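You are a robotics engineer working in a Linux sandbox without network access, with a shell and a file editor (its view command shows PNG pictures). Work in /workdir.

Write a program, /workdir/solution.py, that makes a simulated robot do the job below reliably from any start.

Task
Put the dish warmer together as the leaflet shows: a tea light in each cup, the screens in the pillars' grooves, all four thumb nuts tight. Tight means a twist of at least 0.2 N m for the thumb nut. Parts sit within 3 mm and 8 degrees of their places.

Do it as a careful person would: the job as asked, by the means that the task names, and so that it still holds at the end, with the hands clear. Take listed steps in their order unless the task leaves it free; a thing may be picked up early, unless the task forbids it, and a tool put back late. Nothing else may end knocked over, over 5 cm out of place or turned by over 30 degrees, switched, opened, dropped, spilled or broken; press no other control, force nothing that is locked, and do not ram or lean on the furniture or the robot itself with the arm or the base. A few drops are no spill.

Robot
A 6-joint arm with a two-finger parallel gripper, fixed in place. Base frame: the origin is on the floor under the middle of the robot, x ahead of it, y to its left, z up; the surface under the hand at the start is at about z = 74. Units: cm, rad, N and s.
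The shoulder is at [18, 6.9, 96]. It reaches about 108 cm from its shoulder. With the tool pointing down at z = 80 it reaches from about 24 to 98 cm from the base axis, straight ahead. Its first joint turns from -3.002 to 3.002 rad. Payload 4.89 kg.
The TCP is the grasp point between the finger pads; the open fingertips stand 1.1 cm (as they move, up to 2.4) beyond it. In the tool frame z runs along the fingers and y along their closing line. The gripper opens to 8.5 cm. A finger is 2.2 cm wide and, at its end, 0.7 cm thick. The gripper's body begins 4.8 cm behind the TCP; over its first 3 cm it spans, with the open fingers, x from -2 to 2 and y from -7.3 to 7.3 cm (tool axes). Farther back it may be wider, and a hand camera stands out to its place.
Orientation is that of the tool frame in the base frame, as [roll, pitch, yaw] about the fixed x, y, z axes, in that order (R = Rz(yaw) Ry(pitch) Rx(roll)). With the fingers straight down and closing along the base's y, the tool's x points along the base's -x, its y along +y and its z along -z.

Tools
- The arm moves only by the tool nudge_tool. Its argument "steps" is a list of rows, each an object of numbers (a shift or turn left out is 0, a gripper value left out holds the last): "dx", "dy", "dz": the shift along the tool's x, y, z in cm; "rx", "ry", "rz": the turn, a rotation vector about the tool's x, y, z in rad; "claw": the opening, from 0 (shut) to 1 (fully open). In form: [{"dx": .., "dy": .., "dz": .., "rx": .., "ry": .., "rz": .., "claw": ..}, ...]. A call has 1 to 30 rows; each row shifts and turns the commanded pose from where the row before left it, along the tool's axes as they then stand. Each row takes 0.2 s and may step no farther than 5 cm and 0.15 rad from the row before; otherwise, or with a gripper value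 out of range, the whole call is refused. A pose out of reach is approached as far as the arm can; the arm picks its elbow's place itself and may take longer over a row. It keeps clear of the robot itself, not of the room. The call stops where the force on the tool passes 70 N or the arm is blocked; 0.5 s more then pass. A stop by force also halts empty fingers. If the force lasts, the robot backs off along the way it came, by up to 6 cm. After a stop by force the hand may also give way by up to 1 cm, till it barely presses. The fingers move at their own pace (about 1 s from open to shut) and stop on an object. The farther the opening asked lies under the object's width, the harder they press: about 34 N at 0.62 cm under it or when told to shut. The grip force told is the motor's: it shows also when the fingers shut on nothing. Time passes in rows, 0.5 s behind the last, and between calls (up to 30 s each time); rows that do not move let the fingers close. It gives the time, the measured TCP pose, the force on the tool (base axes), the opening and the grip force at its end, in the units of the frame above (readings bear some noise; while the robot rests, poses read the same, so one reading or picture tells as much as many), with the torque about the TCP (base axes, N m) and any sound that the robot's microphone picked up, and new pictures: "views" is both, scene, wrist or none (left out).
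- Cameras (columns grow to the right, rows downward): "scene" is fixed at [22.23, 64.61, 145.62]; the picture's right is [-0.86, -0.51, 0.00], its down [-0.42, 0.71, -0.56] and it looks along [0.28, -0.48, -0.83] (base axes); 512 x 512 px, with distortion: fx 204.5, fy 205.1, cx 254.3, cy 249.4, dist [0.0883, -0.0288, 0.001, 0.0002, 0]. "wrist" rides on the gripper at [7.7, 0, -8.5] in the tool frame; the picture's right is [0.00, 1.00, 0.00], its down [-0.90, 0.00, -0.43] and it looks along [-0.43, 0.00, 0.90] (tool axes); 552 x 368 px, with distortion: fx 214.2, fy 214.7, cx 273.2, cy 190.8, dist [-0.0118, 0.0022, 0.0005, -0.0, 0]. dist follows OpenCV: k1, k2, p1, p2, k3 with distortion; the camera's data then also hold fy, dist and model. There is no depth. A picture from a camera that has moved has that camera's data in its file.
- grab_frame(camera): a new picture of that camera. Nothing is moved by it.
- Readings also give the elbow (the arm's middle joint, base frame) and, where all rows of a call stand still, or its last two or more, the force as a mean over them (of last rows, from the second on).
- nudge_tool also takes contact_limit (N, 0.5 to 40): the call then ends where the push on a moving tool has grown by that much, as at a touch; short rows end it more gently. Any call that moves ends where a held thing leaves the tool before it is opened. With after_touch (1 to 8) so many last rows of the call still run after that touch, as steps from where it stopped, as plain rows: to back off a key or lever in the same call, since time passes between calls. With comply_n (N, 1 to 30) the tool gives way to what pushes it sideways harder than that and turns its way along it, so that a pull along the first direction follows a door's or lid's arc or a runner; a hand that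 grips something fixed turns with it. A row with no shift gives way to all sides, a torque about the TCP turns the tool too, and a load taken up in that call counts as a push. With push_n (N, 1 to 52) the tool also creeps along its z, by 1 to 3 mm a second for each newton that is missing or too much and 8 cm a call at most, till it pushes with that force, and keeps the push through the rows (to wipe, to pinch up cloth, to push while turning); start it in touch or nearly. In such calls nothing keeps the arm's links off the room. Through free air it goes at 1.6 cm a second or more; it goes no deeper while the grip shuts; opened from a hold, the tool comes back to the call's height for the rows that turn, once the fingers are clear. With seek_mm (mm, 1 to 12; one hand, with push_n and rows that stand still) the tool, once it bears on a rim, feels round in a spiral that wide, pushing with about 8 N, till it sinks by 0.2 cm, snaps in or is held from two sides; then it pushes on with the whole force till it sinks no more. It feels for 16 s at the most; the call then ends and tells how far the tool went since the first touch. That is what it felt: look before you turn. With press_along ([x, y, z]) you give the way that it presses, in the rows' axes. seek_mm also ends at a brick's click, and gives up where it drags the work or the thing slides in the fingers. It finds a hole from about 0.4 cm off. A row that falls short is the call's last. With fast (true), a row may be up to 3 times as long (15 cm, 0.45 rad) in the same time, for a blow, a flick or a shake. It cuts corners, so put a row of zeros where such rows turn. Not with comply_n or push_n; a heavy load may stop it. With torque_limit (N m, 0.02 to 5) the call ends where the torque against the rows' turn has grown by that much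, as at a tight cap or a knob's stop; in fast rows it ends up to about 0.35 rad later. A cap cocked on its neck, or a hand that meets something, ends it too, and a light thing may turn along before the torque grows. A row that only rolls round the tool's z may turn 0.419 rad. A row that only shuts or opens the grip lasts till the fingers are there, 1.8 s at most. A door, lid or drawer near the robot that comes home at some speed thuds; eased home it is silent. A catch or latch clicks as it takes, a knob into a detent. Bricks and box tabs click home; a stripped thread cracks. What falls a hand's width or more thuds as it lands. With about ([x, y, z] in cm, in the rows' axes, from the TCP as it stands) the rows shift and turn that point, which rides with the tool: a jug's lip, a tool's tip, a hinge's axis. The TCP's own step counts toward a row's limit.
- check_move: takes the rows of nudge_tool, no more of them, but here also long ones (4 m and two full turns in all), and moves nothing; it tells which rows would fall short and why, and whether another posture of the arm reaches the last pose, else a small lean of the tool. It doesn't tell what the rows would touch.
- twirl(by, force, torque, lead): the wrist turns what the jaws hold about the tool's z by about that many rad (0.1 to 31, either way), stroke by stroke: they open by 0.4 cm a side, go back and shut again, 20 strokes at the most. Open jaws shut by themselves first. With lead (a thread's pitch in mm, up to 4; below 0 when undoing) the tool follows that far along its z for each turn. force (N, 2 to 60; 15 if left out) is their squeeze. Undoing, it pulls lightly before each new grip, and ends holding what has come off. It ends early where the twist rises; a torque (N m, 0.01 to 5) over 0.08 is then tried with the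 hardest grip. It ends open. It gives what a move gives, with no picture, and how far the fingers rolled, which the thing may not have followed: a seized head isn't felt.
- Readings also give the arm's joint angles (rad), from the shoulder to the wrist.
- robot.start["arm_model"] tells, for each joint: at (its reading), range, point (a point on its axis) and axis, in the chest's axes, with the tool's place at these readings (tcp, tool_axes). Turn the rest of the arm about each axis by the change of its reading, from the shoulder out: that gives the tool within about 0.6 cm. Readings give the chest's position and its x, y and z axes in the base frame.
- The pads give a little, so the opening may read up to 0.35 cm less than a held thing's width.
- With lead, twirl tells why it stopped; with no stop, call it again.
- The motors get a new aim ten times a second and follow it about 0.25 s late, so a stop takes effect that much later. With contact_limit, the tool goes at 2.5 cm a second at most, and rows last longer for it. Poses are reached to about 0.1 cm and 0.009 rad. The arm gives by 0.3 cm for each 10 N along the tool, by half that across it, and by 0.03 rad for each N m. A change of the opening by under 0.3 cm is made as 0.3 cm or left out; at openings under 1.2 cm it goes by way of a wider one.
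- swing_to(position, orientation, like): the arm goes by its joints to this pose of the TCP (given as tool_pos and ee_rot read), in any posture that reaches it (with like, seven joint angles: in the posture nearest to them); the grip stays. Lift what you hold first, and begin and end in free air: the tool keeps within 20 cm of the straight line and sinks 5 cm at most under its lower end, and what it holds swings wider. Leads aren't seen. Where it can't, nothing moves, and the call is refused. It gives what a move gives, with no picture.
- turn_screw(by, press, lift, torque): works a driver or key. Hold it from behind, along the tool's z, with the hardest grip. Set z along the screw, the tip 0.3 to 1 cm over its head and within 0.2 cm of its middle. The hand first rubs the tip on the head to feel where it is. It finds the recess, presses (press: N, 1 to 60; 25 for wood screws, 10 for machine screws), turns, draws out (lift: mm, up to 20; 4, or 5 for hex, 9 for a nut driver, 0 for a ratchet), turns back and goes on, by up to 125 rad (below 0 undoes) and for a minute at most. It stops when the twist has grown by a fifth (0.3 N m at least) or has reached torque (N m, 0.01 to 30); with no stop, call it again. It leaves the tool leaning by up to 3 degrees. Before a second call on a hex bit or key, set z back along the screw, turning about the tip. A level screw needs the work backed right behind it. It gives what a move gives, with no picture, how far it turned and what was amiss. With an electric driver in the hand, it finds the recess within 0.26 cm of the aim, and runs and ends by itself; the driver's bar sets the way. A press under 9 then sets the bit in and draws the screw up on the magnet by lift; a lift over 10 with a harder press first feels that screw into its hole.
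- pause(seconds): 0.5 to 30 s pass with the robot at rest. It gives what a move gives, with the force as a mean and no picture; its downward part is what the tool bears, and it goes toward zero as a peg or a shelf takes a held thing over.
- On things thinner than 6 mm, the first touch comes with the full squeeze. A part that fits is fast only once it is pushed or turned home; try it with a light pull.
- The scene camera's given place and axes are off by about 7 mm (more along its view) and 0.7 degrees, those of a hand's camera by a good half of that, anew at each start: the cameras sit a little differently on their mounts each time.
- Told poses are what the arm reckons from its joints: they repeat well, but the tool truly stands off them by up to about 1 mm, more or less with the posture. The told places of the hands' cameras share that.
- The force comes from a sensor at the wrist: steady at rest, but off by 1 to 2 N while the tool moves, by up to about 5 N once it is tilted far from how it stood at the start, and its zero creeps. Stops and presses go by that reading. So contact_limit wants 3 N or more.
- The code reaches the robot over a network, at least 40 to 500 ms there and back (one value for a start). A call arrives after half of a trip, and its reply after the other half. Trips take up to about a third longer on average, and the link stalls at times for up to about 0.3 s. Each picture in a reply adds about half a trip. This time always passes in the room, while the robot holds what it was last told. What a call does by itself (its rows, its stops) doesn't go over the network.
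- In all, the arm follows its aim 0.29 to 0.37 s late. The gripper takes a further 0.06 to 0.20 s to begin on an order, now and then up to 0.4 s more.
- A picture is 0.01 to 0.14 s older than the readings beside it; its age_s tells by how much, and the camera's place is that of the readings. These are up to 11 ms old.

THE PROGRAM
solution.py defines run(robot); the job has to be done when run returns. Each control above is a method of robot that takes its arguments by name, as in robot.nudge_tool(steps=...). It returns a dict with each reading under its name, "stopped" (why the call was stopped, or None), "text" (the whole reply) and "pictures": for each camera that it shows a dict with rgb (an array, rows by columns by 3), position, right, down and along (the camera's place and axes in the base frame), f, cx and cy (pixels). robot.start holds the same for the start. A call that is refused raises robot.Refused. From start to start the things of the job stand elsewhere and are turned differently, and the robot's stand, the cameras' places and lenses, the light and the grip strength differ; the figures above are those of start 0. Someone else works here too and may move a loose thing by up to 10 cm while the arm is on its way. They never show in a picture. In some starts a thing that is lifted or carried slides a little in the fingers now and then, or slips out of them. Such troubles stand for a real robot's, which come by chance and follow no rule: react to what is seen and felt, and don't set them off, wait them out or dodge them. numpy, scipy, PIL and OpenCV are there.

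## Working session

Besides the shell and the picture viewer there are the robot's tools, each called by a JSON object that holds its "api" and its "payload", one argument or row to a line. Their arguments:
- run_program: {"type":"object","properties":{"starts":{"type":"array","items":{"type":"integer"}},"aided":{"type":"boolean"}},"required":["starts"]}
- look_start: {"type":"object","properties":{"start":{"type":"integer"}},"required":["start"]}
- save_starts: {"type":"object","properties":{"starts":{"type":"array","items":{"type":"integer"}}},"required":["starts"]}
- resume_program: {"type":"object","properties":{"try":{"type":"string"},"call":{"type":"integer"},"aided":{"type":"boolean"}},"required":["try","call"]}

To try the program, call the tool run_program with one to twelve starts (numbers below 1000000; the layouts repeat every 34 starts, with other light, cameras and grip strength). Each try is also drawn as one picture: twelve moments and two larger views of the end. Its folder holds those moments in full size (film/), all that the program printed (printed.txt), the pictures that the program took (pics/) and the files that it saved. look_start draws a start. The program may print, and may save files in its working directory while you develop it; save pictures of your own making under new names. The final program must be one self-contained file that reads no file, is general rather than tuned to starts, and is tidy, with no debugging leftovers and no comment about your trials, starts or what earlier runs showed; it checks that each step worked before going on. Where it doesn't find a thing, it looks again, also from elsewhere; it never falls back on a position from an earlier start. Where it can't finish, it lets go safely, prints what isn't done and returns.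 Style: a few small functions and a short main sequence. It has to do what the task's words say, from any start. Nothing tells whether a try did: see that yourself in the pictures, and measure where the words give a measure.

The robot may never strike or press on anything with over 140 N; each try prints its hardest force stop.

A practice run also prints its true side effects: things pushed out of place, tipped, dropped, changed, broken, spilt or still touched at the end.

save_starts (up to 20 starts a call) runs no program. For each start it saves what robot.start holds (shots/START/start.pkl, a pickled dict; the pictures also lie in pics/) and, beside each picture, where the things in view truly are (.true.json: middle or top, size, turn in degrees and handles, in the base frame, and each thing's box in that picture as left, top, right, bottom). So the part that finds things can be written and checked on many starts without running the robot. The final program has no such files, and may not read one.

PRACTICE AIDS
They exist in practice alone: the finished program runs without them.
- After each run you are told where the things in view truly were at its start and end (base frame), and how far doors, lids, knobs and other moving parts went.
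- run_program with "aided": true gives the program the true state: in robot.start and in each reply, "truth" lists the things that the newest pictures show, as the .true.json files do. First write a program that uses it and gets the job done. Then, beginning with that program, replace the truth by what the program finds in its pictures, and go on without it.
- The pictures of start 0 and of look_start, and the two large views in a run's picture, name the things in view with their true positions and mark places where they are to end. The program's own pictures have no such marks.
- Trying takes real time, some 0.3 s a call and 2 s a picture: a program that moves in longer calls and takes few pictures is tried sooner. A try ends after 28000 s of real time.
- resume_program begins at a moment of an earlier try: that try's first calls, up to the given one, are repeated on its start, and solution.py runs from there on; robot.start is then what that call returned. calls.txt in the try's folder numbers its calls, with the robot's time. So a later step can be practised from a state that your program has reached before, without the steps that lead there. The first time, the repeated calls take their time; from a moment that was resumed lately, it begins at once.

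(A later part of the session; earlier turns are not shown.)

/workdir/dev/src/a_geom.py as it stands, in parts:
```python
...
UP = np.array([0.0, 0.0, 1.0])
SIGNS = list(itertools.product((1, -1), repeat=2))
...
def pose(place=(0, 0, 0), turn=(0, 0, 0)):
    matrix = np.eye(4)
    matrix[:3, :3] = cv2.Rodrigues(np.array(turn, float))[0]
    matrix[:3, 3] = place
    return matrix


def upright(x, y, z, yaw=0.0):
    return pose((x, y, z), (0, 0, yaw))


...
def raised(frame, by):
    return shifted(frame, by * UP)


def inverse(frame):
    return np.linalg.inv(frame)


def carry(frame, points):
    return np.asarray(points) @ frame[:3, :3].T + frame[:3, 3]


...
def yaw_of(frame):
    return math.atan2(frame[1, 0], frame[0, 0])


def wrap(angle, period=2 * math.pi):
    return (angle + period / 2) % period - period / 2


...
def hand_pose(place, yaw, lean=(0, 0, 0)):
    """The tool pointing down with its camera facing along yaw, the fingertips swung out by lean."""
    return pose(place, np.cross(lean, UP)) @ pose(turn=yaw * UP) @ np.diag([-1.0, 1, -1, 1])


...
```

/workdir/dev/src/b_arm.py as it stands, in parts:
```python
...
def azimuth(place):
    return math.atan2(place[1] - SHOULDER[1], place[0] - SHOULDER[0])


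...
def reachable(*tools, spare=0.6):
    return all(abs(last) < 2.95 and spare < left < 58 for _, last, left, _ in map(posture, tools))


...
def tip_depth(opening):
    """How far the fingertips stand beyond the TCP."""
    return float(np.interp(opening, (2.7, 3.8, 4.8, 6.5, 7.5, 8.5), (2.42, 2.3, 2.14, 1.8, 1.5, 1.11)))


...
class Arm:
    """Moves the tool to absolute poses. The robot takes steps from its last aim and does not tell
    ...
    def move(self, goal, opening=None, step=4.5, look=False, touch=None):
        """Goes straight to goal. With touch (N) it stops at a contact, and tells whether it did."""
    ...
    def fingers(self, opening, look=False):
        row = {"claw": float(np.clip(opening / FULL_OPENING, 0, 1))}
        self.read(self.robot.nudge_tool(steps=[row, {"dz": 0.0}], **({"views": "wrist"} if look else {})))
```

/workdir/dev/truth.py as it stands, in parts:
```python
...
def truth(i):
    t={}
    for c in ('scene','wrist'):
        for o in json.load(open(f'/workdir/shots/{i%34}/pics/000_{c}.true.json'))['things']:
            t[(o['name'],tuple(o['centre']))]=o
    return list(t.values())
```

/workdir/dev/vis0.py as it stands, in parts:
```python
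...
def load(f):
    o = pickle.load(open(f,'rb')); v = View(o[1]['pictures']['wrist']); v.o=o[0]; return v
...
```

```bash
cd /workdir; ls; ls dev dev/src runs; cat dev/src/a_geom.py dev/src/b_arm.py dev/hooks.py
```

```text
dev
pics
runs
shots
solution.py
start0
dev:
c1.py
exp1.py
hooks.py
layouts.py
lib0.py
m0.npy
m1.npy
m1.py
m2.py
mont.py
out
q.py
sheet.py
src
truth.py
vis0.py

dev/src:
a_geom.py
b_arm.py

runs:
002_start1
004_start0
005_start0
006_start0
007_start0
007_start1
007_start13
007_start14
007_start2
007_start24
007_start5
007_start8
"""Puts the dish warmer together: cups, tea lights, pillars, screens, grate and thumb nuts.

Lengths are in cm and angles in rad. A pose is a 4 x 4 matrix in the robot's base frame. The origin
of a part is the middle of its underside (of a pillar: the middle of the bore), with z up.
"""
import itertools
import math

import cv2
import numpy as np
from scipy.spatial.transform import Rotation

TABLE = 74.0
UP = np.array([0.0, 0.0, 1.0])
SIGNS = list(itertools.product((1, -1), repeat=2))


class Trouble(Exception):
    """A step did not work out; the message tells what was seen or felt."""


# ---------------------------------------------------------------- poses

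def pose(place=(0, 0, 0), turn=(0, 0, 0)):
    matrix = np.eye(4)
    matrix[:3, :3] = cv2.Rodrigues(np.array(turn, float))[0]
    matrix[:3, 3] = place
    return matrix


def upright(x, y, z, yaw=0.0):
    return pose((x, y, z), (0, 0, yaw))


def shifted(frame, by):
    return pose(by) @ frame


def raised(frame, by):
    return shifted(frame, by * UP)


def inverse(frame):
    return np.linalg.inv(frame)


def carry(frame, points):
    return np.asarray(points) @ frame[:3, :3].T + frame[:3, 3]


def turn_of(frame):
    return Rotation.from_matrix(frame[:3, :3]).as_rotvec()


def yaw_of(frame):
    return math.atan2(frame[1, 0], frame[0, 0])


def wrap(angle, period=2 * math.pi):
    return (angle + period / 2) % period - period / 2


def heading(yaw):
    return np.array([math.cos(yaw), math.sin(yaw), 0.0])


def apart(a, b):
    """Level distance between two poses."""
    return math.dist(a[:2, 3], b[:2, 3])


def hand_pose(place, yaw, lean=(0, 0, 0)):
    """The tool pointing down with its camera facing along yaw, the fingertips swung out by lean."""
    return pose(place, np.cross(lean, UP)) @ pose(turn=yaw * UP) @ np.diag([-1.0, 1, -1, 1])


def yaw_and_lean(tool):
    out = tool[:3, 2] * (1, 1, 0)
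    lean = out / np.sinc(math.acos(np.clip(-tool[2, 2], -1, 1)) / math.pi)
    level = pose(turn=np.cross(UP, lean)) @ tool
    return math.atan2(-level[1, 0], -level[0, 0]), lean


# ---------------------------------------------------------------- the arm

SHOULDER = np.array([6.0, 0.0, 96.0])
SIDE_OFFSET, WRIST_LINK, HAND_LENGTH, STRETCH = 13.4, 10.04, 24.18, 81.7
FULL_OPENING = 8.5


def azimuth(place):
    return math.atan2(place[1] - SHOULDER[1], place[0] - SHOULDER[0])


def posture(tool):
    """First and last joint angle, the reach left over, and the middles of the wrist's housings."""
    wrist = tool[:3, 3] - HAND_LENGTH * tool[:3, 2]
    first = azimuth(wrist) - math.asin(min(1, SIDE_OFFSET / math.dist(wrist[:2], SHOULDER[:2])))
    side = heading(first + math.pi / 2)
    link = np.cross(tool[:3, 2], side)
    link /= np.linalg.norm(link)
    knuckle = wrist - WRIST_LINK * link
    forearm = knuckle - SIDE_OFFSET * side
    last = math.atan2(-link @ tool[:3, 1], -link @ tool[:3, 0])
    return first, -last, STRETCH - math.dist(forearm, SHOULDER), np.array([wrist, knuckle, forearm])


def reachable(*tools, spare=0.6):
    return all(abs(last) < 2.95 and spare < left < 58 for _, last, left, _ in map(posture, tools))


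def straight_way(start, goal, step=4.5):
    """Poses from start to goal, turning the way that the last joint's range allows."""
    (yaw, lean), (end_yaw, end_lean) = yaw_and_lean(start), yaw_and_lean(goal)
    (first, last), (end_first, end_last) = posture(start)[:2], posture(goal)[:2]
    swing = end_first - first - end_last + last
    swing += wrap(end_yaw - yaw - swing)
    shift = goal[:3, 3] - start[:3, 3]
    count = math.ceil(max(np.linalg.norm(shift) / step, 0.5,
                          math.hypot(swing, 1.3 * np.linalg.norm(end_lean - lean)) / 0.135))
    return [hand_pose(start[:3, 3] + s * shift, yaw + s * swing, lean + s * (end_lean - lean))
            for s in np.linspace(0, 1, count + 1)]


def tip_depth(opening):
    """How far the fingertips stand beyond the TCP."""
    return float(np.interp(opening, (2.7, 3.8, 4.8, 6.5, 7.5, 8.5), (2.42, 2.3, 2.14, 1.8, 1.5, 1.11)))


def hand_boxes(opening):
    """Boxes round the fingers, their links, the body and the camera, in the tool frame."""
    half, tip = opening / 2, tip_depth(opening)
    finger = [((-1.1, half, tip - 3.9), (1.1, half + 0.9, tip)),
              ((-1.4, half + 0.3, tip - 4.5), (1.4, half + 1.5, tip - 0.9)),
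              ((-1.9, half, -5.5), (1.9, min(half + 4.0, 7.3), tip - 3.6))]
    mirrored = [((lo[0], -hi[1], lo[2]), (hi[0], -lo[1], hi[2])) for lo, hi in finger]
    body = [((-2, -7.3, -9), (2, 7.3, -4.8)), ((-6, -4, -22), (4, 4, -7)), ((4, -2.3, -12), (10.3, 2.3, -7.2))]
    return np.array(finger + mirrored + body)


class Arm:
    """Moves the tool to absolute poses. The robot takes steps from its last aim and does not tell
    that aim, so it is estimated from the readings."""

    def __init__(self, robot):
        self.robot = robot
        self.read(robot.start)
        self.lose_aim()

    def read(self, reply):
        self.reply = reply
        self.tool = pose(reply["tool_pos"], Rotation.from_euler("xyz", reply["ee_rot"]).as_rotvec())
        self.opening = reply["gripper_width"]
        return reply

    def lose_aim(self):
        self.aim, self.doubt = self.tool.copy(), np.diag([0.06] * 3 + [0.004] * 3) ** 2

    def track_aim(self, goal):
        """One Kalman step: a wrong idea of the aim's turn shows as a miss that grows with the way."""
        spread = np.eye(6)
        spread[:3, 3:] = np.cross(goal[:3, 3] - self.aim[:3, 3], np.eye(3))
        doubt = spread @ self.doubt @ spread.T + np.diag([0.003] * 3 + [0.0001] * 3) ** 2
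        miss = np.r_[self.tool[:3, 3] - goal[:3, 3], turn_of(self.tool @ inverse(goal))]
        if np.linalg.norm(miss[:3]) > 0.7 or np.linalg.norm(miss[3:]) > 0.03:
            return self.lose_aim()
        gain = doubt @ np.linalg.inv(doubt + np.diag([0.04] * 3 + [0.003] * 3) ** 2)
        fix = gain @ miss
        self.aim, self.doubt = pose(turn=fix[3:]) @ goal, doubt - gain @ doubt
        self.aim[:3, 3] = goal[:3, 3] + fix[:3]

    def move(self, goal, opening=None, step=4.5, look=False, touch=None):
        """Goes straight to goal. With touch (N) it stops at a contact, and tells whether it did."""
        way = straight_way(self.aim, goal, step)
        way += [way[-1]] * (2 if look else 0)
        for i in range(0, len(way) - 1, 30):
            leg = way[i:i + 31]
            rows = [dict(zip(("dx", "dy", "dz", "rx", "ry", "rz"), map(float, [*d[:3, 3], *turn_of(d)])))
                    for d in (inverse(a) @ b for a, b in zip(leg, leg[1:]))]
            if opening is not None:
                rows[0]["claw"] = float(np.clip(opening / FULL_OPENING, 0, 1))
            options = {"contact_limit": touch} if touch else {}
            if look and i + 31 >= len(way):
                options["views"] = "wrist"
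            if self.read(self.robot.nudge_tool(steps=rows, **options))["stopped"]:
                return self.stopped(goal, touch)
        if touch:
            self.aim = goal.copy()
        else:
            self.track_aim(goal)
        return False

    def stopped(self, goal, touch):
        why = self.reply["stopped"]
        if not touch or "as much as was asked" not in why:
            self.lose_aim()
            raise Trouble(why)
        line = goal[:3, 3] - self.aim[:3, 3]
        line /= np.linalg.norm(line)
        self.aim = shifted(self.aim, line * (line @ (self.tool[:3, 3] - self.aim[:3, 3])))
        self.doubt[:3, :3] += np.outer(line, line) * 0.1 ** 2
        return True

    def fingers(self, opening, look=False):
        row = {"claw": float(np.clip(opening / FULL_OPENING, 0, 1))}
        self.read(self.robot.nudge_tool(steps=[row, {"dz": 0.0}], **({"views": "wrist"} if look else {})))



# ================================================================ development only
import pickle as _pk, time as _time
class Spy:
    def __init__(s, robot):
        s._r = robot; s.start = robot.start; s.Refused = robot.Refused; s.last = robot.start; s.n = 0; s.log = []; s.pics = []
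        s._keep(robot.start, 'start', {})
    def _keep(s, o, name, kw):
        if 'tool_pos' in o: s.last = o
        e = {k: v for k, v in o.items() if k not in ('pictures', 'arm_model')}; e.update(n=s.n, call=name, kw=kw)
        if o.get('pictures') and 'wrist' in o['pictures']:
            e['pic'] = {k: v for k, v in o['pictures']['wrist'].items() if k != 'rgb'}
            e['state'] = {k: s.last[k] for k in ('tool_pos', 'ee_rot', 'gripper_width', 'clock')}
            e['png'] = cv2.imencode('.png', o['pictures']['wrist']['rgb'])[1]
        s.log.append(e)
    def __getattr__(s, name):
        f = getattr(s._r, name)
        def call(**kw):
            o = f(**kw); s.n += 1; s._keep(o, name, kw); return o
        return call
    def dump(s):
        _pk.dump(s.log, open('log.pkl', 'wb'))
SPY = None
_run = run
def run(robot):
    global SPY
    SPY = Spy(robot); t = _time.process_time()
    try:
        _run(SPY)
    finally:
        SPY.dump(); print('cpu', round(_time.process_time() - t, 1))
```

```bash
cd /workdir; cat dev/vis0.py dev/truth.py dev/mont.py dev/exp1.py; cat dev/m2.py
```

```text
import math, pickle, cv2, numpy as np
from scipy.spatial.transform import Rotation as Rot
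class View:
    def __init__(s, pic):
        s.pic = pic; s.rgb = pic['rgb']; s.img = np.sqrt(s.rgb.astype(np.float32)+4)*16
        s.R0 = np.array([pic['right'], pic['down'], pic['along']]).T; s.c0 = np.array(pic['position'])
        s.K = np.array([[pic['f'],0,pic['cx']],[0,pic['fy'],pic['cy']],[0,0,1.]]); s.dist=np.array(pic['dist'],float); s.set(np.zeros(6))
        s.img = s.rgb.astype(np.float32)
    def set(s, m):
        s.c = s.c0 + s.R0 @ m[:3]; s.R = s.R0 @ Rot.from_rotvec(m[3:6]).as_matrix(); return s
    def project(s, X):
        q = (X - s.c) @ s.R; z=np.maximum(q[..., 2],1e-3); x, y = q[..., 0]/z, q[..., 1]/z; k1,k2,p1,p2,k3 = s.dist; r = np.minimum(x*x+y*y,4); g = 1+r*(k1+r*(k2+r*k3))
        return np.stack([s.K[0,0]*(x*g+2*p1*x*y+p2*(r+2*x*x))+s.K[0,2], s.K[1,1]*(y*g+p1*(r+2*y*y)+2*p2*x*y)+s.K[1,2]], -1)
    def ground(s, uv, z):
        n = cv2.undistortPoints(np.array(uv,float).reshape(-1,1,2), s.K, s.dist).reshape(-1,2)
        d = np.c_[n, np.ones(len(n))] @ s.R.T
        return s.c + d*((z-s.c[2])/d[:,2])[:,None]
    def ortho(s, c, yaw, z, w, h, res):
        gx, gy = np.meshgrid(np.arange(-w/2, w/2+1e-6, res), -np.arange(-h/2, h/2+1e-6, res))
        X = np.stack([c[0]+gx*math.cos(yaw)-gy*math.sin(yaw), c[1]+gx*math.sin(yaw)+gy*math.cos(yaw), 0*gx+z], -1)
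        uv = s.project(X).astype(np.float32)
        return cv2.remap(s.rgb, uv[...,0], uv[...,1], cv2.INTER_CUBIC)
def load(f):
    o = pickle.load(open(f,'rb')); v = View(o[1]['pictures']['wrist']); v.o=o[0]; return v
def line(a,b,n):
    a,b=np.array(a,float),np.array(b,float); t=(np.arange(n)+.5)/n
    return np.c_[a+(b-a)*t[:,None], np.tile((b-a)/np.linalg.norm(b-a),(n,1))]
def circle(c,r,n):
    t=np.arange(n)*2*np.pi/n; z=0*t
    return np.c_[c[0]+r*np.cos(t),c[1]+r*np.sin(t),c[2]+z,-np.sin(t),np.cos(t),z]
def place(E,x,y,yaw,z=0):
    R=Rot.from_euler('z',yaw).as_matrix(); return np.c_[E[:,:3]@R.T+[x,y,z],E[:,3:]@R.T]
def edges(v,E):
    uv=v.project(E[:,:3]); t=v.project(E[:,:3]+0.01*E[:,3:])-uv; t/=np.linalg.norm(t,axis=1)[:,None]+1e-12
    return uv,np.c_[t[:,1],-t[:,0]]
def search(v,uv,n,reach):
    s=np.arange(-reach-1.5,reach+1.51,0.25); t=np.c_[-n[:,1],n[:,0]]
    prof=0
    for k in (-1,0,1):
        q=(uv[:,None]+n[:,None]*s[None,:,None]+k*t[:,None]).astype(np.float32)
        prof=prof+cv2.remap(v.img,q[...,0],q[...,1],cv2.INTER_CUBIC,borderMode=cv2.BORDER_REPLICATE)/3
    g=np.linalg.norm(prof[:,4:]-prof[:,:-4],axis=2); s=s[2:-2]
    pk=np.zeros_like(g); pk[:,1:-1]=np.where((g[:,1:-1]>=g[:,2:])&(g[:,1:-1]>g[:,:-2]),g[:,1:-1],0)
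    i=np.clip(np.argmax(pk*np.exp(-0.5*(s/reach)**2),1),1,len(s)-2); r=np.arange(len(g))
    a,b,c=g[r,i-1],g[r,i],g[r,i+1]; off=s[i]+0.25*np.clip(0.5*(a-c)/np.minimum(a-2*b+c,-1e-6),-1,1)
    h,w=v.img.shape[:2]; ok=(uv[:,0]>3)&(uv[:,0]<w-4)&(uv[:,1]>3)&(uv[:,1]<h-4)&~((uv[:,1]>212)&(abs(uv[:,0]-272)>55))&(uv[:,1]<315)
    return off,pk[r,i]*ok
def fit(model,x,sig,reaches,verbose=True):
    x=np.array(x,float); x0=x.copy(); sig=np.array(sig,float)
    def pred(x):
        return [(v,)+edges(v,E) for v,E in model(x)]
    for reach in reaches:
        P=pred(x); found=[search(v,uv,n,reach) for v,uv,n in P]
        off=np.concatenate([f[0] for f in found]); g=np.concatenate([f[1] for f in found]); uv=np.vstack([p[1] for p in P]); n=np.vstack([p[2] for p in P])
        J=np.stack([((np.vstack([p[1] for p in pred(x+1e-4*e)])-uv)*n).sum(1)/1e-4 for e in np.eye(len(x))],1)
        J[np.abs(J).max(1)>3000]=0
        w0=np.minimum(g/12,1)**2; d=np.zeros(len(x))
        for it in range(8):
            r=off-J@d; w=w0/(1+(r/max(0.4,reach/(1+it)))**2)**2
            H=J.T@(w[:,None]*J)/0.09+np.diag(sig**-2.); d=np.linalg.solve(H,J.T@(w*off)/0.09+(x0-x)/sig**2)
        x=x+d
    r=off-J@d
    if verbose: print('rms',np.sqrt((w*r*r).sum()/w.sum()).round(3),'inl',(w.sum()/w0.sum()).round(2),'n',int(w0.sum()))
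    return x,np.sqrt(np.diag(np.linalg.inv(H))),r,w
def overlay(v,E,sc=4,pad=12,box=None):
    uv=v.project(E[:,:3]); h,w=v.rgb.shape[:2]
    x0,y0=np.clip(uv.min(0)-pad,0,[w-2,h-2]).astype(int); x1,y1=np.clip(uv.max(0)+pad,2,[w,h]).astype(int)
    if box: x0,y0,x1,y1=box
    im=cv2.resize(v.rgb[y0:y1,x0:x1,::-1],None,fx=sc,fy=sc,interpolation=cv2.INTER_CUBIC)
    for p in uv: cv2.circle(im,tuple(np.clip(((p-[x0,y0]+.5)*sc-.5),-1e4,1e4).round().astype(int).tolist()),1,(0,255,0),-1)
    return im
def tile(ims,cols,out):
    h=max(i.shape[0] for i in ims); w=max(i.shape[1] for i in ims)
    ims=[cv2.copyMakeBorder(i,0,h-i.shape[0],0,w-i.shape[1],0) for i in ims]
    while len(ims)%cols: ims.append(np.zeros_like(ims[0]))
    cv2.imwrite(out,np.vstack([np.hstack(ims[r:r+cols]) for r in range(0,len(ims),cols)]),[1,93] if out.endswith('jpg') else [])
import json,numpy as np
def truth(i):
    t={}
    for c in ('scene','wrist'):
        for o in json.load(open(f'/workdir/shots/{i%34}/pics/000_{c}.true.json'))['things']:
            t[(o['name'],tuple(o['centre']))]=o
    return list(t.values())
import sys,pickle,cv2,numpy as np
# mont.py out cols scale files...
out,cols,sc=sys.argv[1],int(sys.argv[2]),float(sys.argv[3])
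ims=[]
for f in sys.argv[4:]:
    if f.endswith('.pkl'):
        o=pickle.load(open(f,'rb'))
        o=o[1] if isinstance(o,tuple) else o
        im=(list(o['pictures'].values())[0]['rgb'] if 'pictures' in o else o['rgb'])[:,:,::-1].copy()
    else: im=cv2.imread(f)
    im=cv2.resize(im,None,fx=sc,fy=sc,interpolation=cv2.INTER_CUBIC if sc>1 else cv2.INTER_AREA)
    cv2.putText(im,f.split('/')[-1][:-4],(5,18),0,0.6,(0,0,255),2); ims.append(im)
h=max(i.shape[0] for i in ims); w=max(i.shape[1] for i in ims)
ims=[cv2.copyMakeBorder(i,0,h-i.shape[0],0,w-i.shape[1],0) for i in ims]
while len(ims)%cols: ims.append(np.zeros_like(ims[0]))
cv2.imwrite(out,np.vstack([np.hstack(ims[r:r+cols]) for r in range(0,len(ims),cols)]),[1,93])

def run(robot):
    arm = Arm(robot)
    T = robot.start['truth']
    b = [t for t in T if t['name'] == 'warmer base'][0]['centre']
    az = azimuth(b); r = math.dist(b[:2], SHOULDER[:2])
    def go(g, **kw):
        assert reachable(g), g
        arm.move(g, look=True, **kw)
        print(np.round(arm.tool[:3, 3] - g[:3, 3], 2), np.round(turn_of(arm.tool @ inverse(g)), 3), np.round(posture(arm.tool)[:3], 3), arm.reply['joint angles'])
    def polar(a, rr, z, rel=0, lean=0):
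        return hand_pose(SHOULDER * (1, 1, 0) + rr * heading(a) + z * UP, a + rel, lean * heading(a + rel))
    for da, rr in ((0, r - 18), (-0.5, r - 18), (-0.55, r + 3), (-0.28, r + 5), (0, r + 2), (0.35, r + 5), (0.5, min(r + 12, 85))):
        go(polar(az + da, rr, 101, 0, -0.1))
    c = np.array([b[0], b[1], 0])
    for rel, z, lean, off in ((0, 95, 0, 3), (-1.3, 92, 0, 3), (-2.6, 95, 0, 3), (0, 90, 0.3, -4), (1.3, 92, 0, 3), (2.6, 95, 0, 3)):
        y = az + rel
        go(hand_pose(c + off * heading(y) + z * UP, y, lean * heading(y)))
import sys; sys.path.insert(0,'dev')
from vis0 import *
np.set_printoptions(precision=4,suppress=True,linewidth=150)
exec(open('dev/m1.py').read().split('x,sd,r,w=')[0])
x0=np.load('dev/m0.npy')
for gam in (1,1.6,2.2):
    for v in V: v.img=(255*(v.rgb/255.)**gam).astype(np.float32)
    x,sd,r,w=fit(model,x0,[.5]*3+[.01]*3+[1,1,.1,1,.3,.3,.3],[2,1.5,1.5]); print(gam,x)
    x1=x0.copy(); x1[9]=74
    x,sd,r,w=fit(model,x1,[.5]*3+[.01]*3+[1,1,.1,.0001,.3,.3,.3],[3,2,1.5,1.5]); print(gam,x)
for v in V: v.img=v.rgb.astype(np.float32)
x1=x0.copy(); x1[9]=74
xb,sd,r,w=fit(model,x1,[.5]*3+[.01]*3+[1,1,.1,.0001,.3,.3,.3],[3,2,1.5,1.5]); model(xb); np.save('dev/m1.npy',xb)
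def rods(x):
    out=[]
    for v in V:
        E=[]
        for sx in (1,-1):
            for sy in (1,-1):
                c=place(np.array([[sx*x[0],sy*x[1],0,0,0,1]]),*xb[6:9])[0,:3]; d=(c-v.c)[:2]; d/=np.linalg.norm(d); n=np.array([-d[1],d[0],0])
                C=circle([c[0],c[1],x[2]],x[3],16); E.append(C)
                for s in (1,-1):
                    E.append(line(c+s*n*x[3]+[0,0,x[2]-1.5],c+s*n*x[3]+[0,0,x[2]],5)); E.append(line(c+s*n*x[4]+[0,0,76],c+s*n*x[4]+[0,0,80.5],8))
        out.append((v,np.vstack(E)))
    return out
x,sd,r,w=fit(rods,[11.5,5.4,83.1,.3,.3],[.3]*5,[2,1.5,1]); print('rods',x,sd)
ims=[]
for k,box in((8,(245,160,295,240)),(9,(245,125,295,195)),(10,(245,170,295,240)),(5,(140,175,210,230))):
    v,E=rods(x)[k]; ims.append(overlay(v,E,7,box=box)); 
def rings(x):
    E=np.vstack([circle([c*x[0],0,x[1]],x[2],40) for c in(-1,0,1)]+[circle([c*x[0],0,x[1]],x[3],40) for c in(-1,0,1)])
    return [(v,place(E,*xb[6:9])) for v in V[5:]]
for v in V: v.img=v.img*3
x,sd,r,w=fit(rings,[6.8,75,2.5,2.75],[.3]*4,[1.5,1,1]); print('rings',x,sd)
v,E=rings(x)[4]; ims.append(overlay(v,E[::2],7,box=(185,160,255,230)));ims[-1]=cv2.convertScaleAbs(ims[-1],alpha=3)
m=xb[:6]
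L=lambda n:load(f'runs/004_start0/{n}.pkl').set(m)
def disc(views,c,z,rs,name):
    def mod(x): return [(v,np.vstack([circle(x[:3],r,40) for r in x[3:]])) for v in views]
    x,sd,r,w=fit(mod,[*c,z,*rs],[.3]*3+[.1]*len(rs),[4,2,1.5,1]); print(name,x,sd); return mod(x)
for v,E in disc([L(n) for n in('c1','c0','p0','p1','t1')],(37.7,-1.5),75.5,(2.4,2.0),'cup')[:1]: ims.append(overlay(v,E,5))
for v,E in disc([L(n) for n in('t1','n1','c0','p0')],(42.8,9.6),75.6,(1.9,),'tea')[:1]: ims.append(overlay(v,E,6))
for v,E in disc([L(n) for n in('n1',)]+[V[8],V[9]],(48.8,16.8),75.5,(1.3,.35),'nut')[:1]: ims.append(overlay(v,E,8))
def pillar(x):
    cx,cy,yaw,z,r,hw,back,front,g,gd=x
    E=[circle([0,0,z],r,16),line([-back,-hw+.1,z],[-back,hw-.1,z],10)]
    for s in (1,-1): E+=[line([-back+.1,s*hw,z],[front-.1,s*hw,z],14),line([front,s*(g+.1),z],[front,s*(hw-.1),z],4),line([gd+.1,s*g,z],[front-.1,s*g,z],4)]
    E.append(line([gd,-g+.1,z],[gd,g-.1,z],2))
    return [(v,place(np.vstack(E),cx,cy,yaw)) for v in PV]
PV=[L('p0'),L('p1'),L('up2')]
for c,yaw in (((44.2,-11.9),-35),((46.8,-20.2),-70)):
    a=np.radians(yaw)
    x,sd,r,w=fit(pillar,[c[0]-.35*np.cos(a),c[1]-.35*np.sin(a),a,80.2,.42,1,1,1.7,.25,1],[.3,.3,.1,.3]+[.1]*6,[3,2,1.5,1]); print('pillar',x,sd)
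    v,E=pillar(x)[1]; ims.append(overlay(v,E,8,8))
tile(ims,5,'dev/out/a.jpg')
def grate(x):
    cx,cy,yaw,zt,r,yo,yi,L_,b1,b2,bw,bz,bl,hx,hy=x; E=[]
    for s in (1,-1):
        for t in (1,-1):
            E+=[circle([t*hx,s*hy,zt],r,16),line([t*8.5,s*yo,zt],[t*13.2,s*yo,zt],12),line([t*8.5,s*yi,zt],[t*13.2,s*yi,zt],12),line([t*L_,s*4.2,zt],[t*L_,s*6.6,zt],8)]
            for b in (b1,b2): E+=[line([t*b+s*bw,-6,bz],[t*b+s*bw,6,bz],20),line([t*b-.2,s*bl,bz],[t*b+.2,s*bl,bz],2)]
    return [(v,place(np.vstack(E),cx,cy,yaw)) for v in GV]
GV=[L('g0'),L('g1'),L('b2'),L('up')]
ims=[(GV[0].ortho((49.9,60.4),np.radians(9),z,30,16,0.03)[:,:,::-1]).copy() for z in (74.3,76.3)]
x,sd,r,w=fit(grate,[49.9,60.4,np.radians(9),74.3,.45,6.9,3.9,13.5,2.3,6.9,.4,76.3,6.9,11.5,5.4],[.3,.3,.05]+[.3]*12,[5,3,2,1.5,1]); print('grate',x,sd)
ims+=[overlay(v,E,3) for v,E in grate(x)[:2]]
tile(ims,2,'dev/out/b.jpg')
```

View /workdir/start0/pics/000_scene.png

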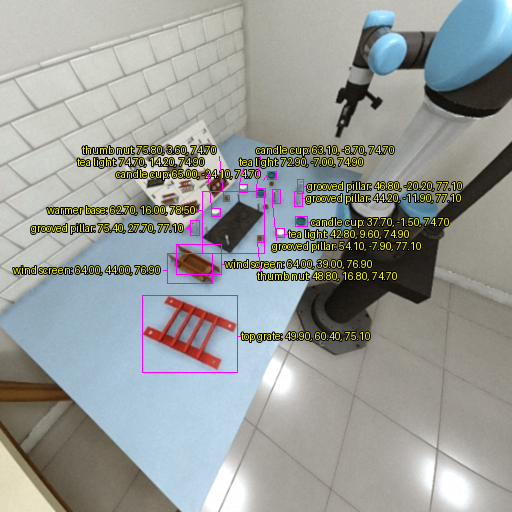

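View /workdir/start0/pics/000_wrist.png

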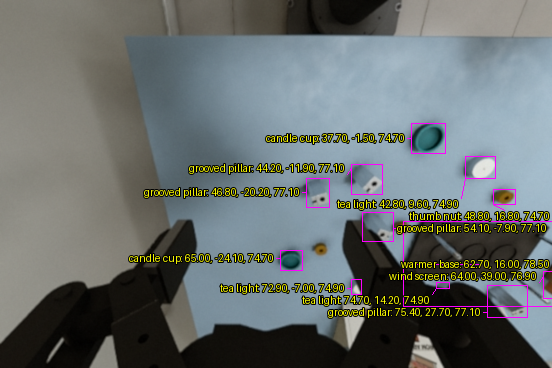

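```bash
cd /workdir; python -c "
import sys; sys.path.insert(0,'dev')
from truth import truth
for o in truth(0): print({k:v for k,v in o.items() if k!='box'})
import pickle
L=pickle.load(open('runs/007_start0/log.pkl','rb'))
print(L[3]['text'][:1500])
print(len(L[3]['truth']))
"; ls runs/007_start0 runs/007_start0/pics | head -40
```

```text
{'name': 'warmer base', 'centre': [62.7, 16.0, 78.5], 'size': [27.0, 15.0, 9.1], 'yaw': -92.0, 'tilt': 0, 'foot_top_z': [74.0, 83.1]}
{'name': 'candle cup', 'centre': [65.0, -24.1, 74.7], 'size': [4.8, 4.8, 1.5], 'yaw': 19.0, 'tilt': 0, 'foot_top_z': [74.0, 75.5]}
{'name': 'tea light', 'centre': [42.8, 9.6, 74.9], 'size': [3.8, 3.8, 1.8], 'yaw': -47.0, 'tilt': 0, 'foot_top_z': [74.0, 75.8]}
{'name': 'candle cup', 'centre': [37.7, -1.5, 74.7], 'size': [4.8, 4.8, 1.5], 'yaw': -35.0, 'tilt': 0, 'foot_top_z': [74.0, 75.5]}
{'name': 'tea light', 'centre': [72.9, -7.0, 74.9], 'size': [3.8, 3.8, 1.8], 'yaw': 76.0, 'tilt': 0, 'foot_top_z': [74.0, 75.8]}
{'name': 'candle cup', 'centre': [63.1, -8.7, 74.7], 'size': [4.8, 4.8, 1.5], 'yaw': -75.0, 'tilt': 0, 'foot_top_z': [74.0, 75.5]}
{'name': 'tea light', 'centre': [74.7, 14.2, 74.9], 'size': [3.8, 3.8, 1.8], 'yaw': -11.0, 'tilt': 0, 'foot_top_z': [74.0, 75.8]}
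{'name': 'grooved pillar', 'centre': [75.4, 27.7, 77.1], 'size': [2.7, 2.0, 6.2], 'yaw': -52.0, 'tilt': 0, 'foot_top_z': [74.0, 80.2]}
{'name': 'grooved pillar', 'centre': [44.2, -11.9, 77.1], 'size': [2.7, 2.0, 6.2], 'yaw': -35.0, 'tilt': 0, 'foot_top_z': [74.0, 80.2]}
{'name': 'grooved pillar', 'centre': [46.8, -20.2, 77.1], 'size': [2.7, 2.0, 6.2], 'yaw': -70.0, 'tilt': 0, 'foot_top_z': [74.0, 80.2]}
{'name': 'grooved pillar', 'centre': [54.1, -7.9, 77.1], 'size': [2.7, 2.0, 6.2], 'yaw': 73.0, 'tilt': 0, 'foot_top_z': [74.0, 80.2]}
{'name': 'wind screen', 'centre': [64.0, 44.0, 76.9], 'size': [20.8, 0.3, 4.6], 'yaw': 0.0, 'tilt': 0, 'foot_top_z': [74.6, 79.2]}
{'name': 'wind screen', 'centre': [64.0, 39.0, 76.9], 'size': [20.8, 0.3, 4.6], 'yaw': 0.0, 'tilt': 0, 'foot_top_z': [74.6, 79.2]}
{'name': 'top grate', 'centre': [49.9, 60.4, 75.1], 'size': [27.0, 13.8, 2.3], 'yaw': 9.0, 'tilt': 0, 'foot_top_z': [74.0, 76.3]}
{'name': 'thumb nut', 'centre': [48.8, 16.8, 74.7], 'size': [2.7, 2.7, 1.5], 'yaw': 85.0, 'tilt': 0, 'foot_top_z': [74.0, 75.5]}
{'name': 'thumb nut', 'centre': [75.8, 3.6, 74.7], 'size': [2.7, 2.7, 1.5], 'yaw': 165.0, 'tilt': 0, 'foot_top_z': [74.0, 75.5]}
clock: 7.7
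tool_pos: [65.56, -16.87, 100.98]
ee_rot: [-3.141, -0.1, 2.866]
contact_force: [-0.7, -0.2, -0.2]
mean force: [0.35, -0.55, -0.16]
ft_torque: [0.0, -0.08, 0.05]
gripper_width: 8.51
grasp_force: 0.1
joint angles: [-0.487, 0.36, 0.0, 1.463, 1.726, 1.592, -0.209]
elbow: [19.59, -6.38, 135.79]
joints allow a turn about the tool's z of: [3.142, -2.793]
chest position: [-0.01, -0.0, 96.01]
chest axes: [[1.0, 0.0, 0.0], [0.0, 1.0, 0.0], [0.0, 0.0, 1.0]]
16
runs/007_start0:
calls.txt
film
film.png
log.pkl
pics
printed.txt
solution.py

runs/007_start0/pics:
000_scene.json
000_scene.png
000_wrist.json
000_wrist.png
001_wrist.json
001_wrist.png
002_wrist.json
002_wrist.png
004_wrist.json
004_wrist.png
005_wrist.json
005_wrist.png
006_wrist.json
006_wrist.png
008_wrist.json
008_wrist.png
009_wrist.json
009_wrist.png
010_wrist.json
010_wrist.png
012_wrist.json
012_wrist.png
013_wrist.json
013_wrist.png
015_wrist.json
015_wrist.png
017_wrist.json
017_wrist.png
018_wrist.json
018_wrist.png
```

```bash
cd /workdir; cat > dev/exp2.py <<'EOF'

HEIGHT = {'candle cup': 1.5, 'tea light': 1.8, 'grooved pillar': 6.2, 'wind screen': 4.6, 'top grate': 2.3, 'thumb nut': 1.5, 'warmer base': 9.1}
def tpose(t):
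    p = upright(t['centre'][0], t['centre'][1], t['foot_top_z'][0], math.radians(t['yaw']))
    return p @ pose((-0.35, 0, 0)) if t['name'] == 'grooved pillar' else p
def near(arm, name, place):
    c = [t for t in arm.reply['truth'] if t['name'] == name]
    if not c: return None
    t = min(c, key=lambda t: math.dist(t['centre'], place))
    return t if math.dist(t['centre'], place) < 8 else None
def best_yaw(place, yaw, period):
    az = azimuth(place)
    return az + wrap(yaw - az, period)
def transit(arm, goal, z=97):
    up = arm.aim.copy(); up[2, 3] = max(z, up[2, 3]); arm.move(up)
    g = goal.copy(); g[2, 3] = max(z, g[2, 3]); arm.move(g); arm.move(goal, look=True)
def pick(arm, name, P, yaw, tipz, width, opening, off=(0, 0, 0)):
    c = carry(P, off); g = hand_pose((c[0], c[1], P[2, 3] + tipz + tip_depth(width)), yaw)
    arm.fingers(opening)
    transit(arm, raised(g, 7))
    arm.move(g, step=2, look=True); arm.fingers(0 if name != 'tea light' else 3.4, look=True)
    print(name, 'grip', arm.opening, arm.reply['grasp_force'])
    grip = inverse(arm.tool) @ P
    arm.move(raised(g, 8), step=2, look=True)
    return grip
def put(arm, name, grip, Q, hover, opening, period=None):
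    g = Q @ inverse(grip)
    transit(arm, raised(g, hover), 100)
    t = near(arm, name, Q[:3, 3] + (hover + HEIGHT[name] / 2) * UP)
    print(' hover', t and (np.round(tpose(t)[:3, 3] - Q[:3, 3], 2), t['yaw'], t['tilt']))
    touched = arm.move(raised(g, -0.5), step=1, look=True, touch=5)
    print(' touch', touched, round(arm.tool[2, 3] - g[2, 3], 2), arm.reply['contact_force'])
    arm.fingers(opening, look=True)
    arm.move(raised(g, hover + 2), step=2, look=True)
    t = near(arm, name, Q[:3, 3] + HEIGHT[name] / 2 * UP)
    print(' end', t and (np.round(tpose(t)[:3, 3] - Q[:3, 3], 2), t['yaw'], t['tilt'], t['foot_top_z']))
def run(robot):
    arm = Arm(robot)
    T = {(t['name'], tuple(t['centre'])): t for t in robot.start['truth']}
    arm.move(hand_pose((55, 10, 103), 0.2), look=True); T.update({(t['name'], tuple(t['centre'])): t for t in arm.reply['truth']})
    arm.move(hand_pose((55, 40, 103), 0.6), look=True); T.update({(t['name'], tuple(t['centre'])): t for t in arm.reply['truth']})
    al = lambda n: [tpose(t) for t in T.values() if t['name'] == n]
    B = al('warmer base')[0]; by = yaw_of(B)
    for P, x in zip(al('candle cup'), (-6.8, 0, 6.8)):
        y = best_yaw(B[:3, 3], by, math.pi); P = upright(*P[:3, 3], by)
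        grip = pick(arm, 'candle cup', P, y, 0.7, 4.8, 6.3)
        put(arm, 'candle cup', grip, B @ pose((x, 0, 0.8)), 3, 5.8)
    for P, x in zip(al('tea light'), (-6.8, 0, 6.8)):
        y = best_yaw(B[:3, 3], by, math.pi); P = upright(*P[:3, 3], by)
        grip = pick(arm, 'tea light', P, y, 0.9, 3.8, 5.3)
        put(arm, 'tea light', grip, B @ pose((x, 0, 1.0)), 3, 4.8)
    for P, (sx, sy) in zip(al('grooved pillar'), SIGNS):
        Q = B @ upright(11.5 * sx, 5.4 * sy, 0.8, 0 if sx < 0 else math.pi)
        opts = [k for k in (0, math.pi) if all(reachable(hand_pose(A[:3, 3] + 6 * UP, yaw_of(A) + k)) for A in (P, Q))]
        grip = pick(arm, 'grooved pillar', P, yaw_of(P) + opts[0], 3.3, 2.0, 4.0)
        put(arm, 'grooved pillar', grip, Q, 9.5, 3.2)
    for P, sy in zip(al('wind screen'), (1, -1)):
        Q = B @ upright(0, 5.4 * sy, 0.8, 0)
        opts = [k for k in (0, math.pi) if all(reachable(hand_pose(A[:3, 3] + 6 * UP, yaw_of(A) + k)) for A in (P, Q))]
        grip = pick(arm, 'wind screen', P, yaw_of(P) + opts[0], 3.4, 0.3, 2.5)
        put(arm, 'wind screen', grip, Q, 7.5, 1.6)
    P = al('top grate')[0]; Q = B @ pose((0, 0, 7.0))
    opts = [k for k in (math.pi / 2, -math.pi / 2) if all(reachable(hand_pose(A[:3, 3] + 6 * UP, yaw_of(A) + k)) for A in (P, Q))]
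    grip = pick(arm, 'top grate', P, yaw_of(P) + opts[0], 1.0, 5.5, 7.0)
    put(arm, 'top grate', grip, Q, 3.5, 7)
    arm.move(hand_pose((55, 10, 100), 0.2), look=True)
    print([(t['name'], t['centre'], t['foot_top_z']) for t in arm.reply['truth'] if 'nut' in t['name']])
EOF
cat dev/src/a_geom.py dev/src/b_arm.py dev/exp2.py dev/hooks.py > solution.py
```

```text
(no output)
```

{"api": "run_program", "payload": {
  "starts": [0],
  "aided": true
}}

```text
start 0: the program ran to its end; ended at 380 s after 172 calls; force stops 0; side effects: none; picture: runs/008_start0/film.png
truly, at the start (base frame, cm): warmer base middle [62.7, 16.0, 78.5], turned -92.0 degrees; candle cup middle [65.0, -24.1, 74.7], turned 19.0 degrees; tea light middle [42.8, 9.6, 74.9], turned -47.0 degrees; candle cup middle [37.7, -1.5, 74.7], turned -35.0 degrees; tea light middle [72.9, -7.0, 74.9], turned 76.0 degrees; candle cup middle [63.1, -8.7, 74.7], turned -75.0 degrees; tea light middle [74.7, 14.2, 74.9], turned -11.0 degrees; grooved pillar middle [75.4, 27.7, 77.1], turned -52.0 degrees; grooved pillar middle [44.2, -11.9, 77.1], turned -35.0 degrees; grooved pillar middle [46.8, -20.2, 77.1], turned -70.0 degrees; grooved pillar middle [54.1, -7.9, 77.1], turned 73.0 degrees; wind screen middle [64.0, 44.0, 76.9], turned 0.0 degrees; wind screen middle [64.0, 39.0, 76.9], turned 0.0 degrees; top grate middle [49.9, 60.4, 75.1], turned 9.0 degrees; thumb nut middle [48.8, 16.8, 74.7], turned 85.0 degrees; thumb nut middle [75.8, 3.6, 74.7], turned 165.0 degrees
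truly, at the end (base frame, cm): warmer base middle [62.7, 16.0, 78.5], turned -92.0 degrees; candle cup middle [63.0, 22.7, 75.9], turned 19.0 degrees; tea light middle [63.0, 22.7, 76.6], turned -47.0 degrees; candle cup middle [62.8, 16.0, 75.9], turned -36.0 degrees; tea light middle [63.6, -5.7, 74.9], turned 76.0 degrees; candle cup middle [62.5, 9.2, 75.9], turned -75.0 degrees; tea light middle [62.4, 9.2, 76.6], turned -11.0 degrees; grooved pillar middle [67.7, 4.6, 78.3], turned 88.0 degrees; grooved pillar middle [56.8, 5.0, 78.3], turned 83.0 degrees; grooved pillar middle [68.4, 27.0, 78.3], turned -114.0 degrees; grooved pillar middle [57.7, 27.3, 78.3], turned -92.0 degrees; wind screen middle [68.1, 16.1, 80.7], turned -93.0 degrees; wind screen middle [57.2, 16.1, 77.5], turned -92.0 degrees; top grate middle [62.8, 16.0, 85.9], turned -93.0 degrees; thumb nut middle [48.8, 16.8, 74.7], turned 85.0 degrees; thumb nut middle [75.8, 3.6, 74.7], turned 165.0 degrees
candle cup grip 4.79 33.5
 hover (array([-0.04,  0.  ,  2.9 ]), 19.0, 0)
 touch True 0.36 [-0.4, 0.0, 1.3]
 end (array([-0.04, -0.1 ,  0.4 ]), 19.0, 0, [75.2, 76.7])
candle cup grip 4.73 32.7
 hover (array([0., 0., 3.]), -35.0, 0)
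 touch True 0.71 [-0.1, -0.1, -0.4]
 end (array([0. , 0. , 0.4]), -36.0, 0, [75.2, 76.7])
candle cup grip 4.76 33.5
 hover (array([ 0.04, -0.  ,  3.  ]), -75.0, 0)
 touch True 0.39 [-0.6, -0.1, 0.6]
 end (array([ 0.04, -0.  ,  0.4 ]), -75.0, 0, [75.2, 76.7])
tea light grip 3.72 12.8
 hover (array([-0.04, -0.1 ,  3.  ]), -47.0, 0)
 touch True 0.81 [0.1, 0.1, 1.1]
 end (array([ 0.06, -0.1 ,  0.7 ]), -47.0, 0, [75.7, 77.5])
tea light grip 3.44 0.0
 hover (array([0.3, 6.7, 0.7]), -47.0, 0)
 touch True 0.84 [0.0, 0.0, 1.2]
 end (array([0.3, 6.7, 0.7]), -47.0, 0, [75.7, 77.5])
tea light grip 3.72 14.4
 hover (array([-0.06, -0.  ,  3.  ]), -11.0, 0)
 touch True 0.83 [0.1, 0.0, 0.9]
 end (array([-0.06, -0.  ,  0.7 ]), -11.0, 0, [75.7, 77.5])
grooved pillar grip 1.99 33.7
 hover (array([-0.01, -0.07,  9.5 ]), 88.0, 1)
 touch True 0.4 [-0.3, 0.2, 0.4]
 end (array([-0.01, -0.07,  0.4 ]), 88.0, 0, [75.2, 81.4])
grooved pillar grip 1.99 33.6
 hover (array([-0.11,  0.05,  9.2 ]), 88.0, 1)
 touch True 8.58 [0.1, -0.1, -1.4]
 end (array([-0.23, -0.04,  0.4 ]), 85.0, 0, [75.2, 81.4])
grooved pillar grip 1.99 34.4
 hover (array([-0.09, -0.05,  9.5 ]), -92.0, 0)
 touch True 8.26 [0.1, 0.1, 0.7]
 end (array([ 0.05, -0.09,  0.4 ]), -115.0, 0, [75.2, 81.4])
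grooved pillar grip 1.99 34.6
 hover (array([ 0.01, -0.03,  9.4 ]), -92.0, 0)
 touch True 0.38 [-0.4, 0.0, 0.7]
 end (array([ 0.01, -0.03,  0.4 ]), -92.0, 0, [75.2, 81.4])
wind screen grip 0.28 28.9
 hover (array([-0.1 , -0.01,  7.5 ]), -92.0, 0)
 touch True 3.44 [0.2, -0.7, 0.8]
 end (array([0.  , 0.39, 0.4 ]), -92.0, 19, [75.2, 86.2])
wind screen grip 0.28 28.7
 hover (array([-0.1 , -0.09,  7.5 ]), -92.0, 0)
 touch True 0.41 [-0.5, 0.0, 1.3]
 end (array([-0.1 , -0.09,  0.4 ]), -92.0, 0, [75.2, 79.8])
top grate grip 5.52 33.7
 hover (array([0.1, 0. , 1.9]), -92.0, 11)
 touch True 3.64 [-0.3, -0.5, -1.5]
 end (array([0.1, 0. , 1.9]), -93.0, 15, [82.9, 88.8])
[('thumb nut', [48.8, 16.8, 74.7], [74.0, 75.5]), ('thumb nut', [75.8, 3.6, 74.7], [74.0, 75.5])]
cpu 2.1
```

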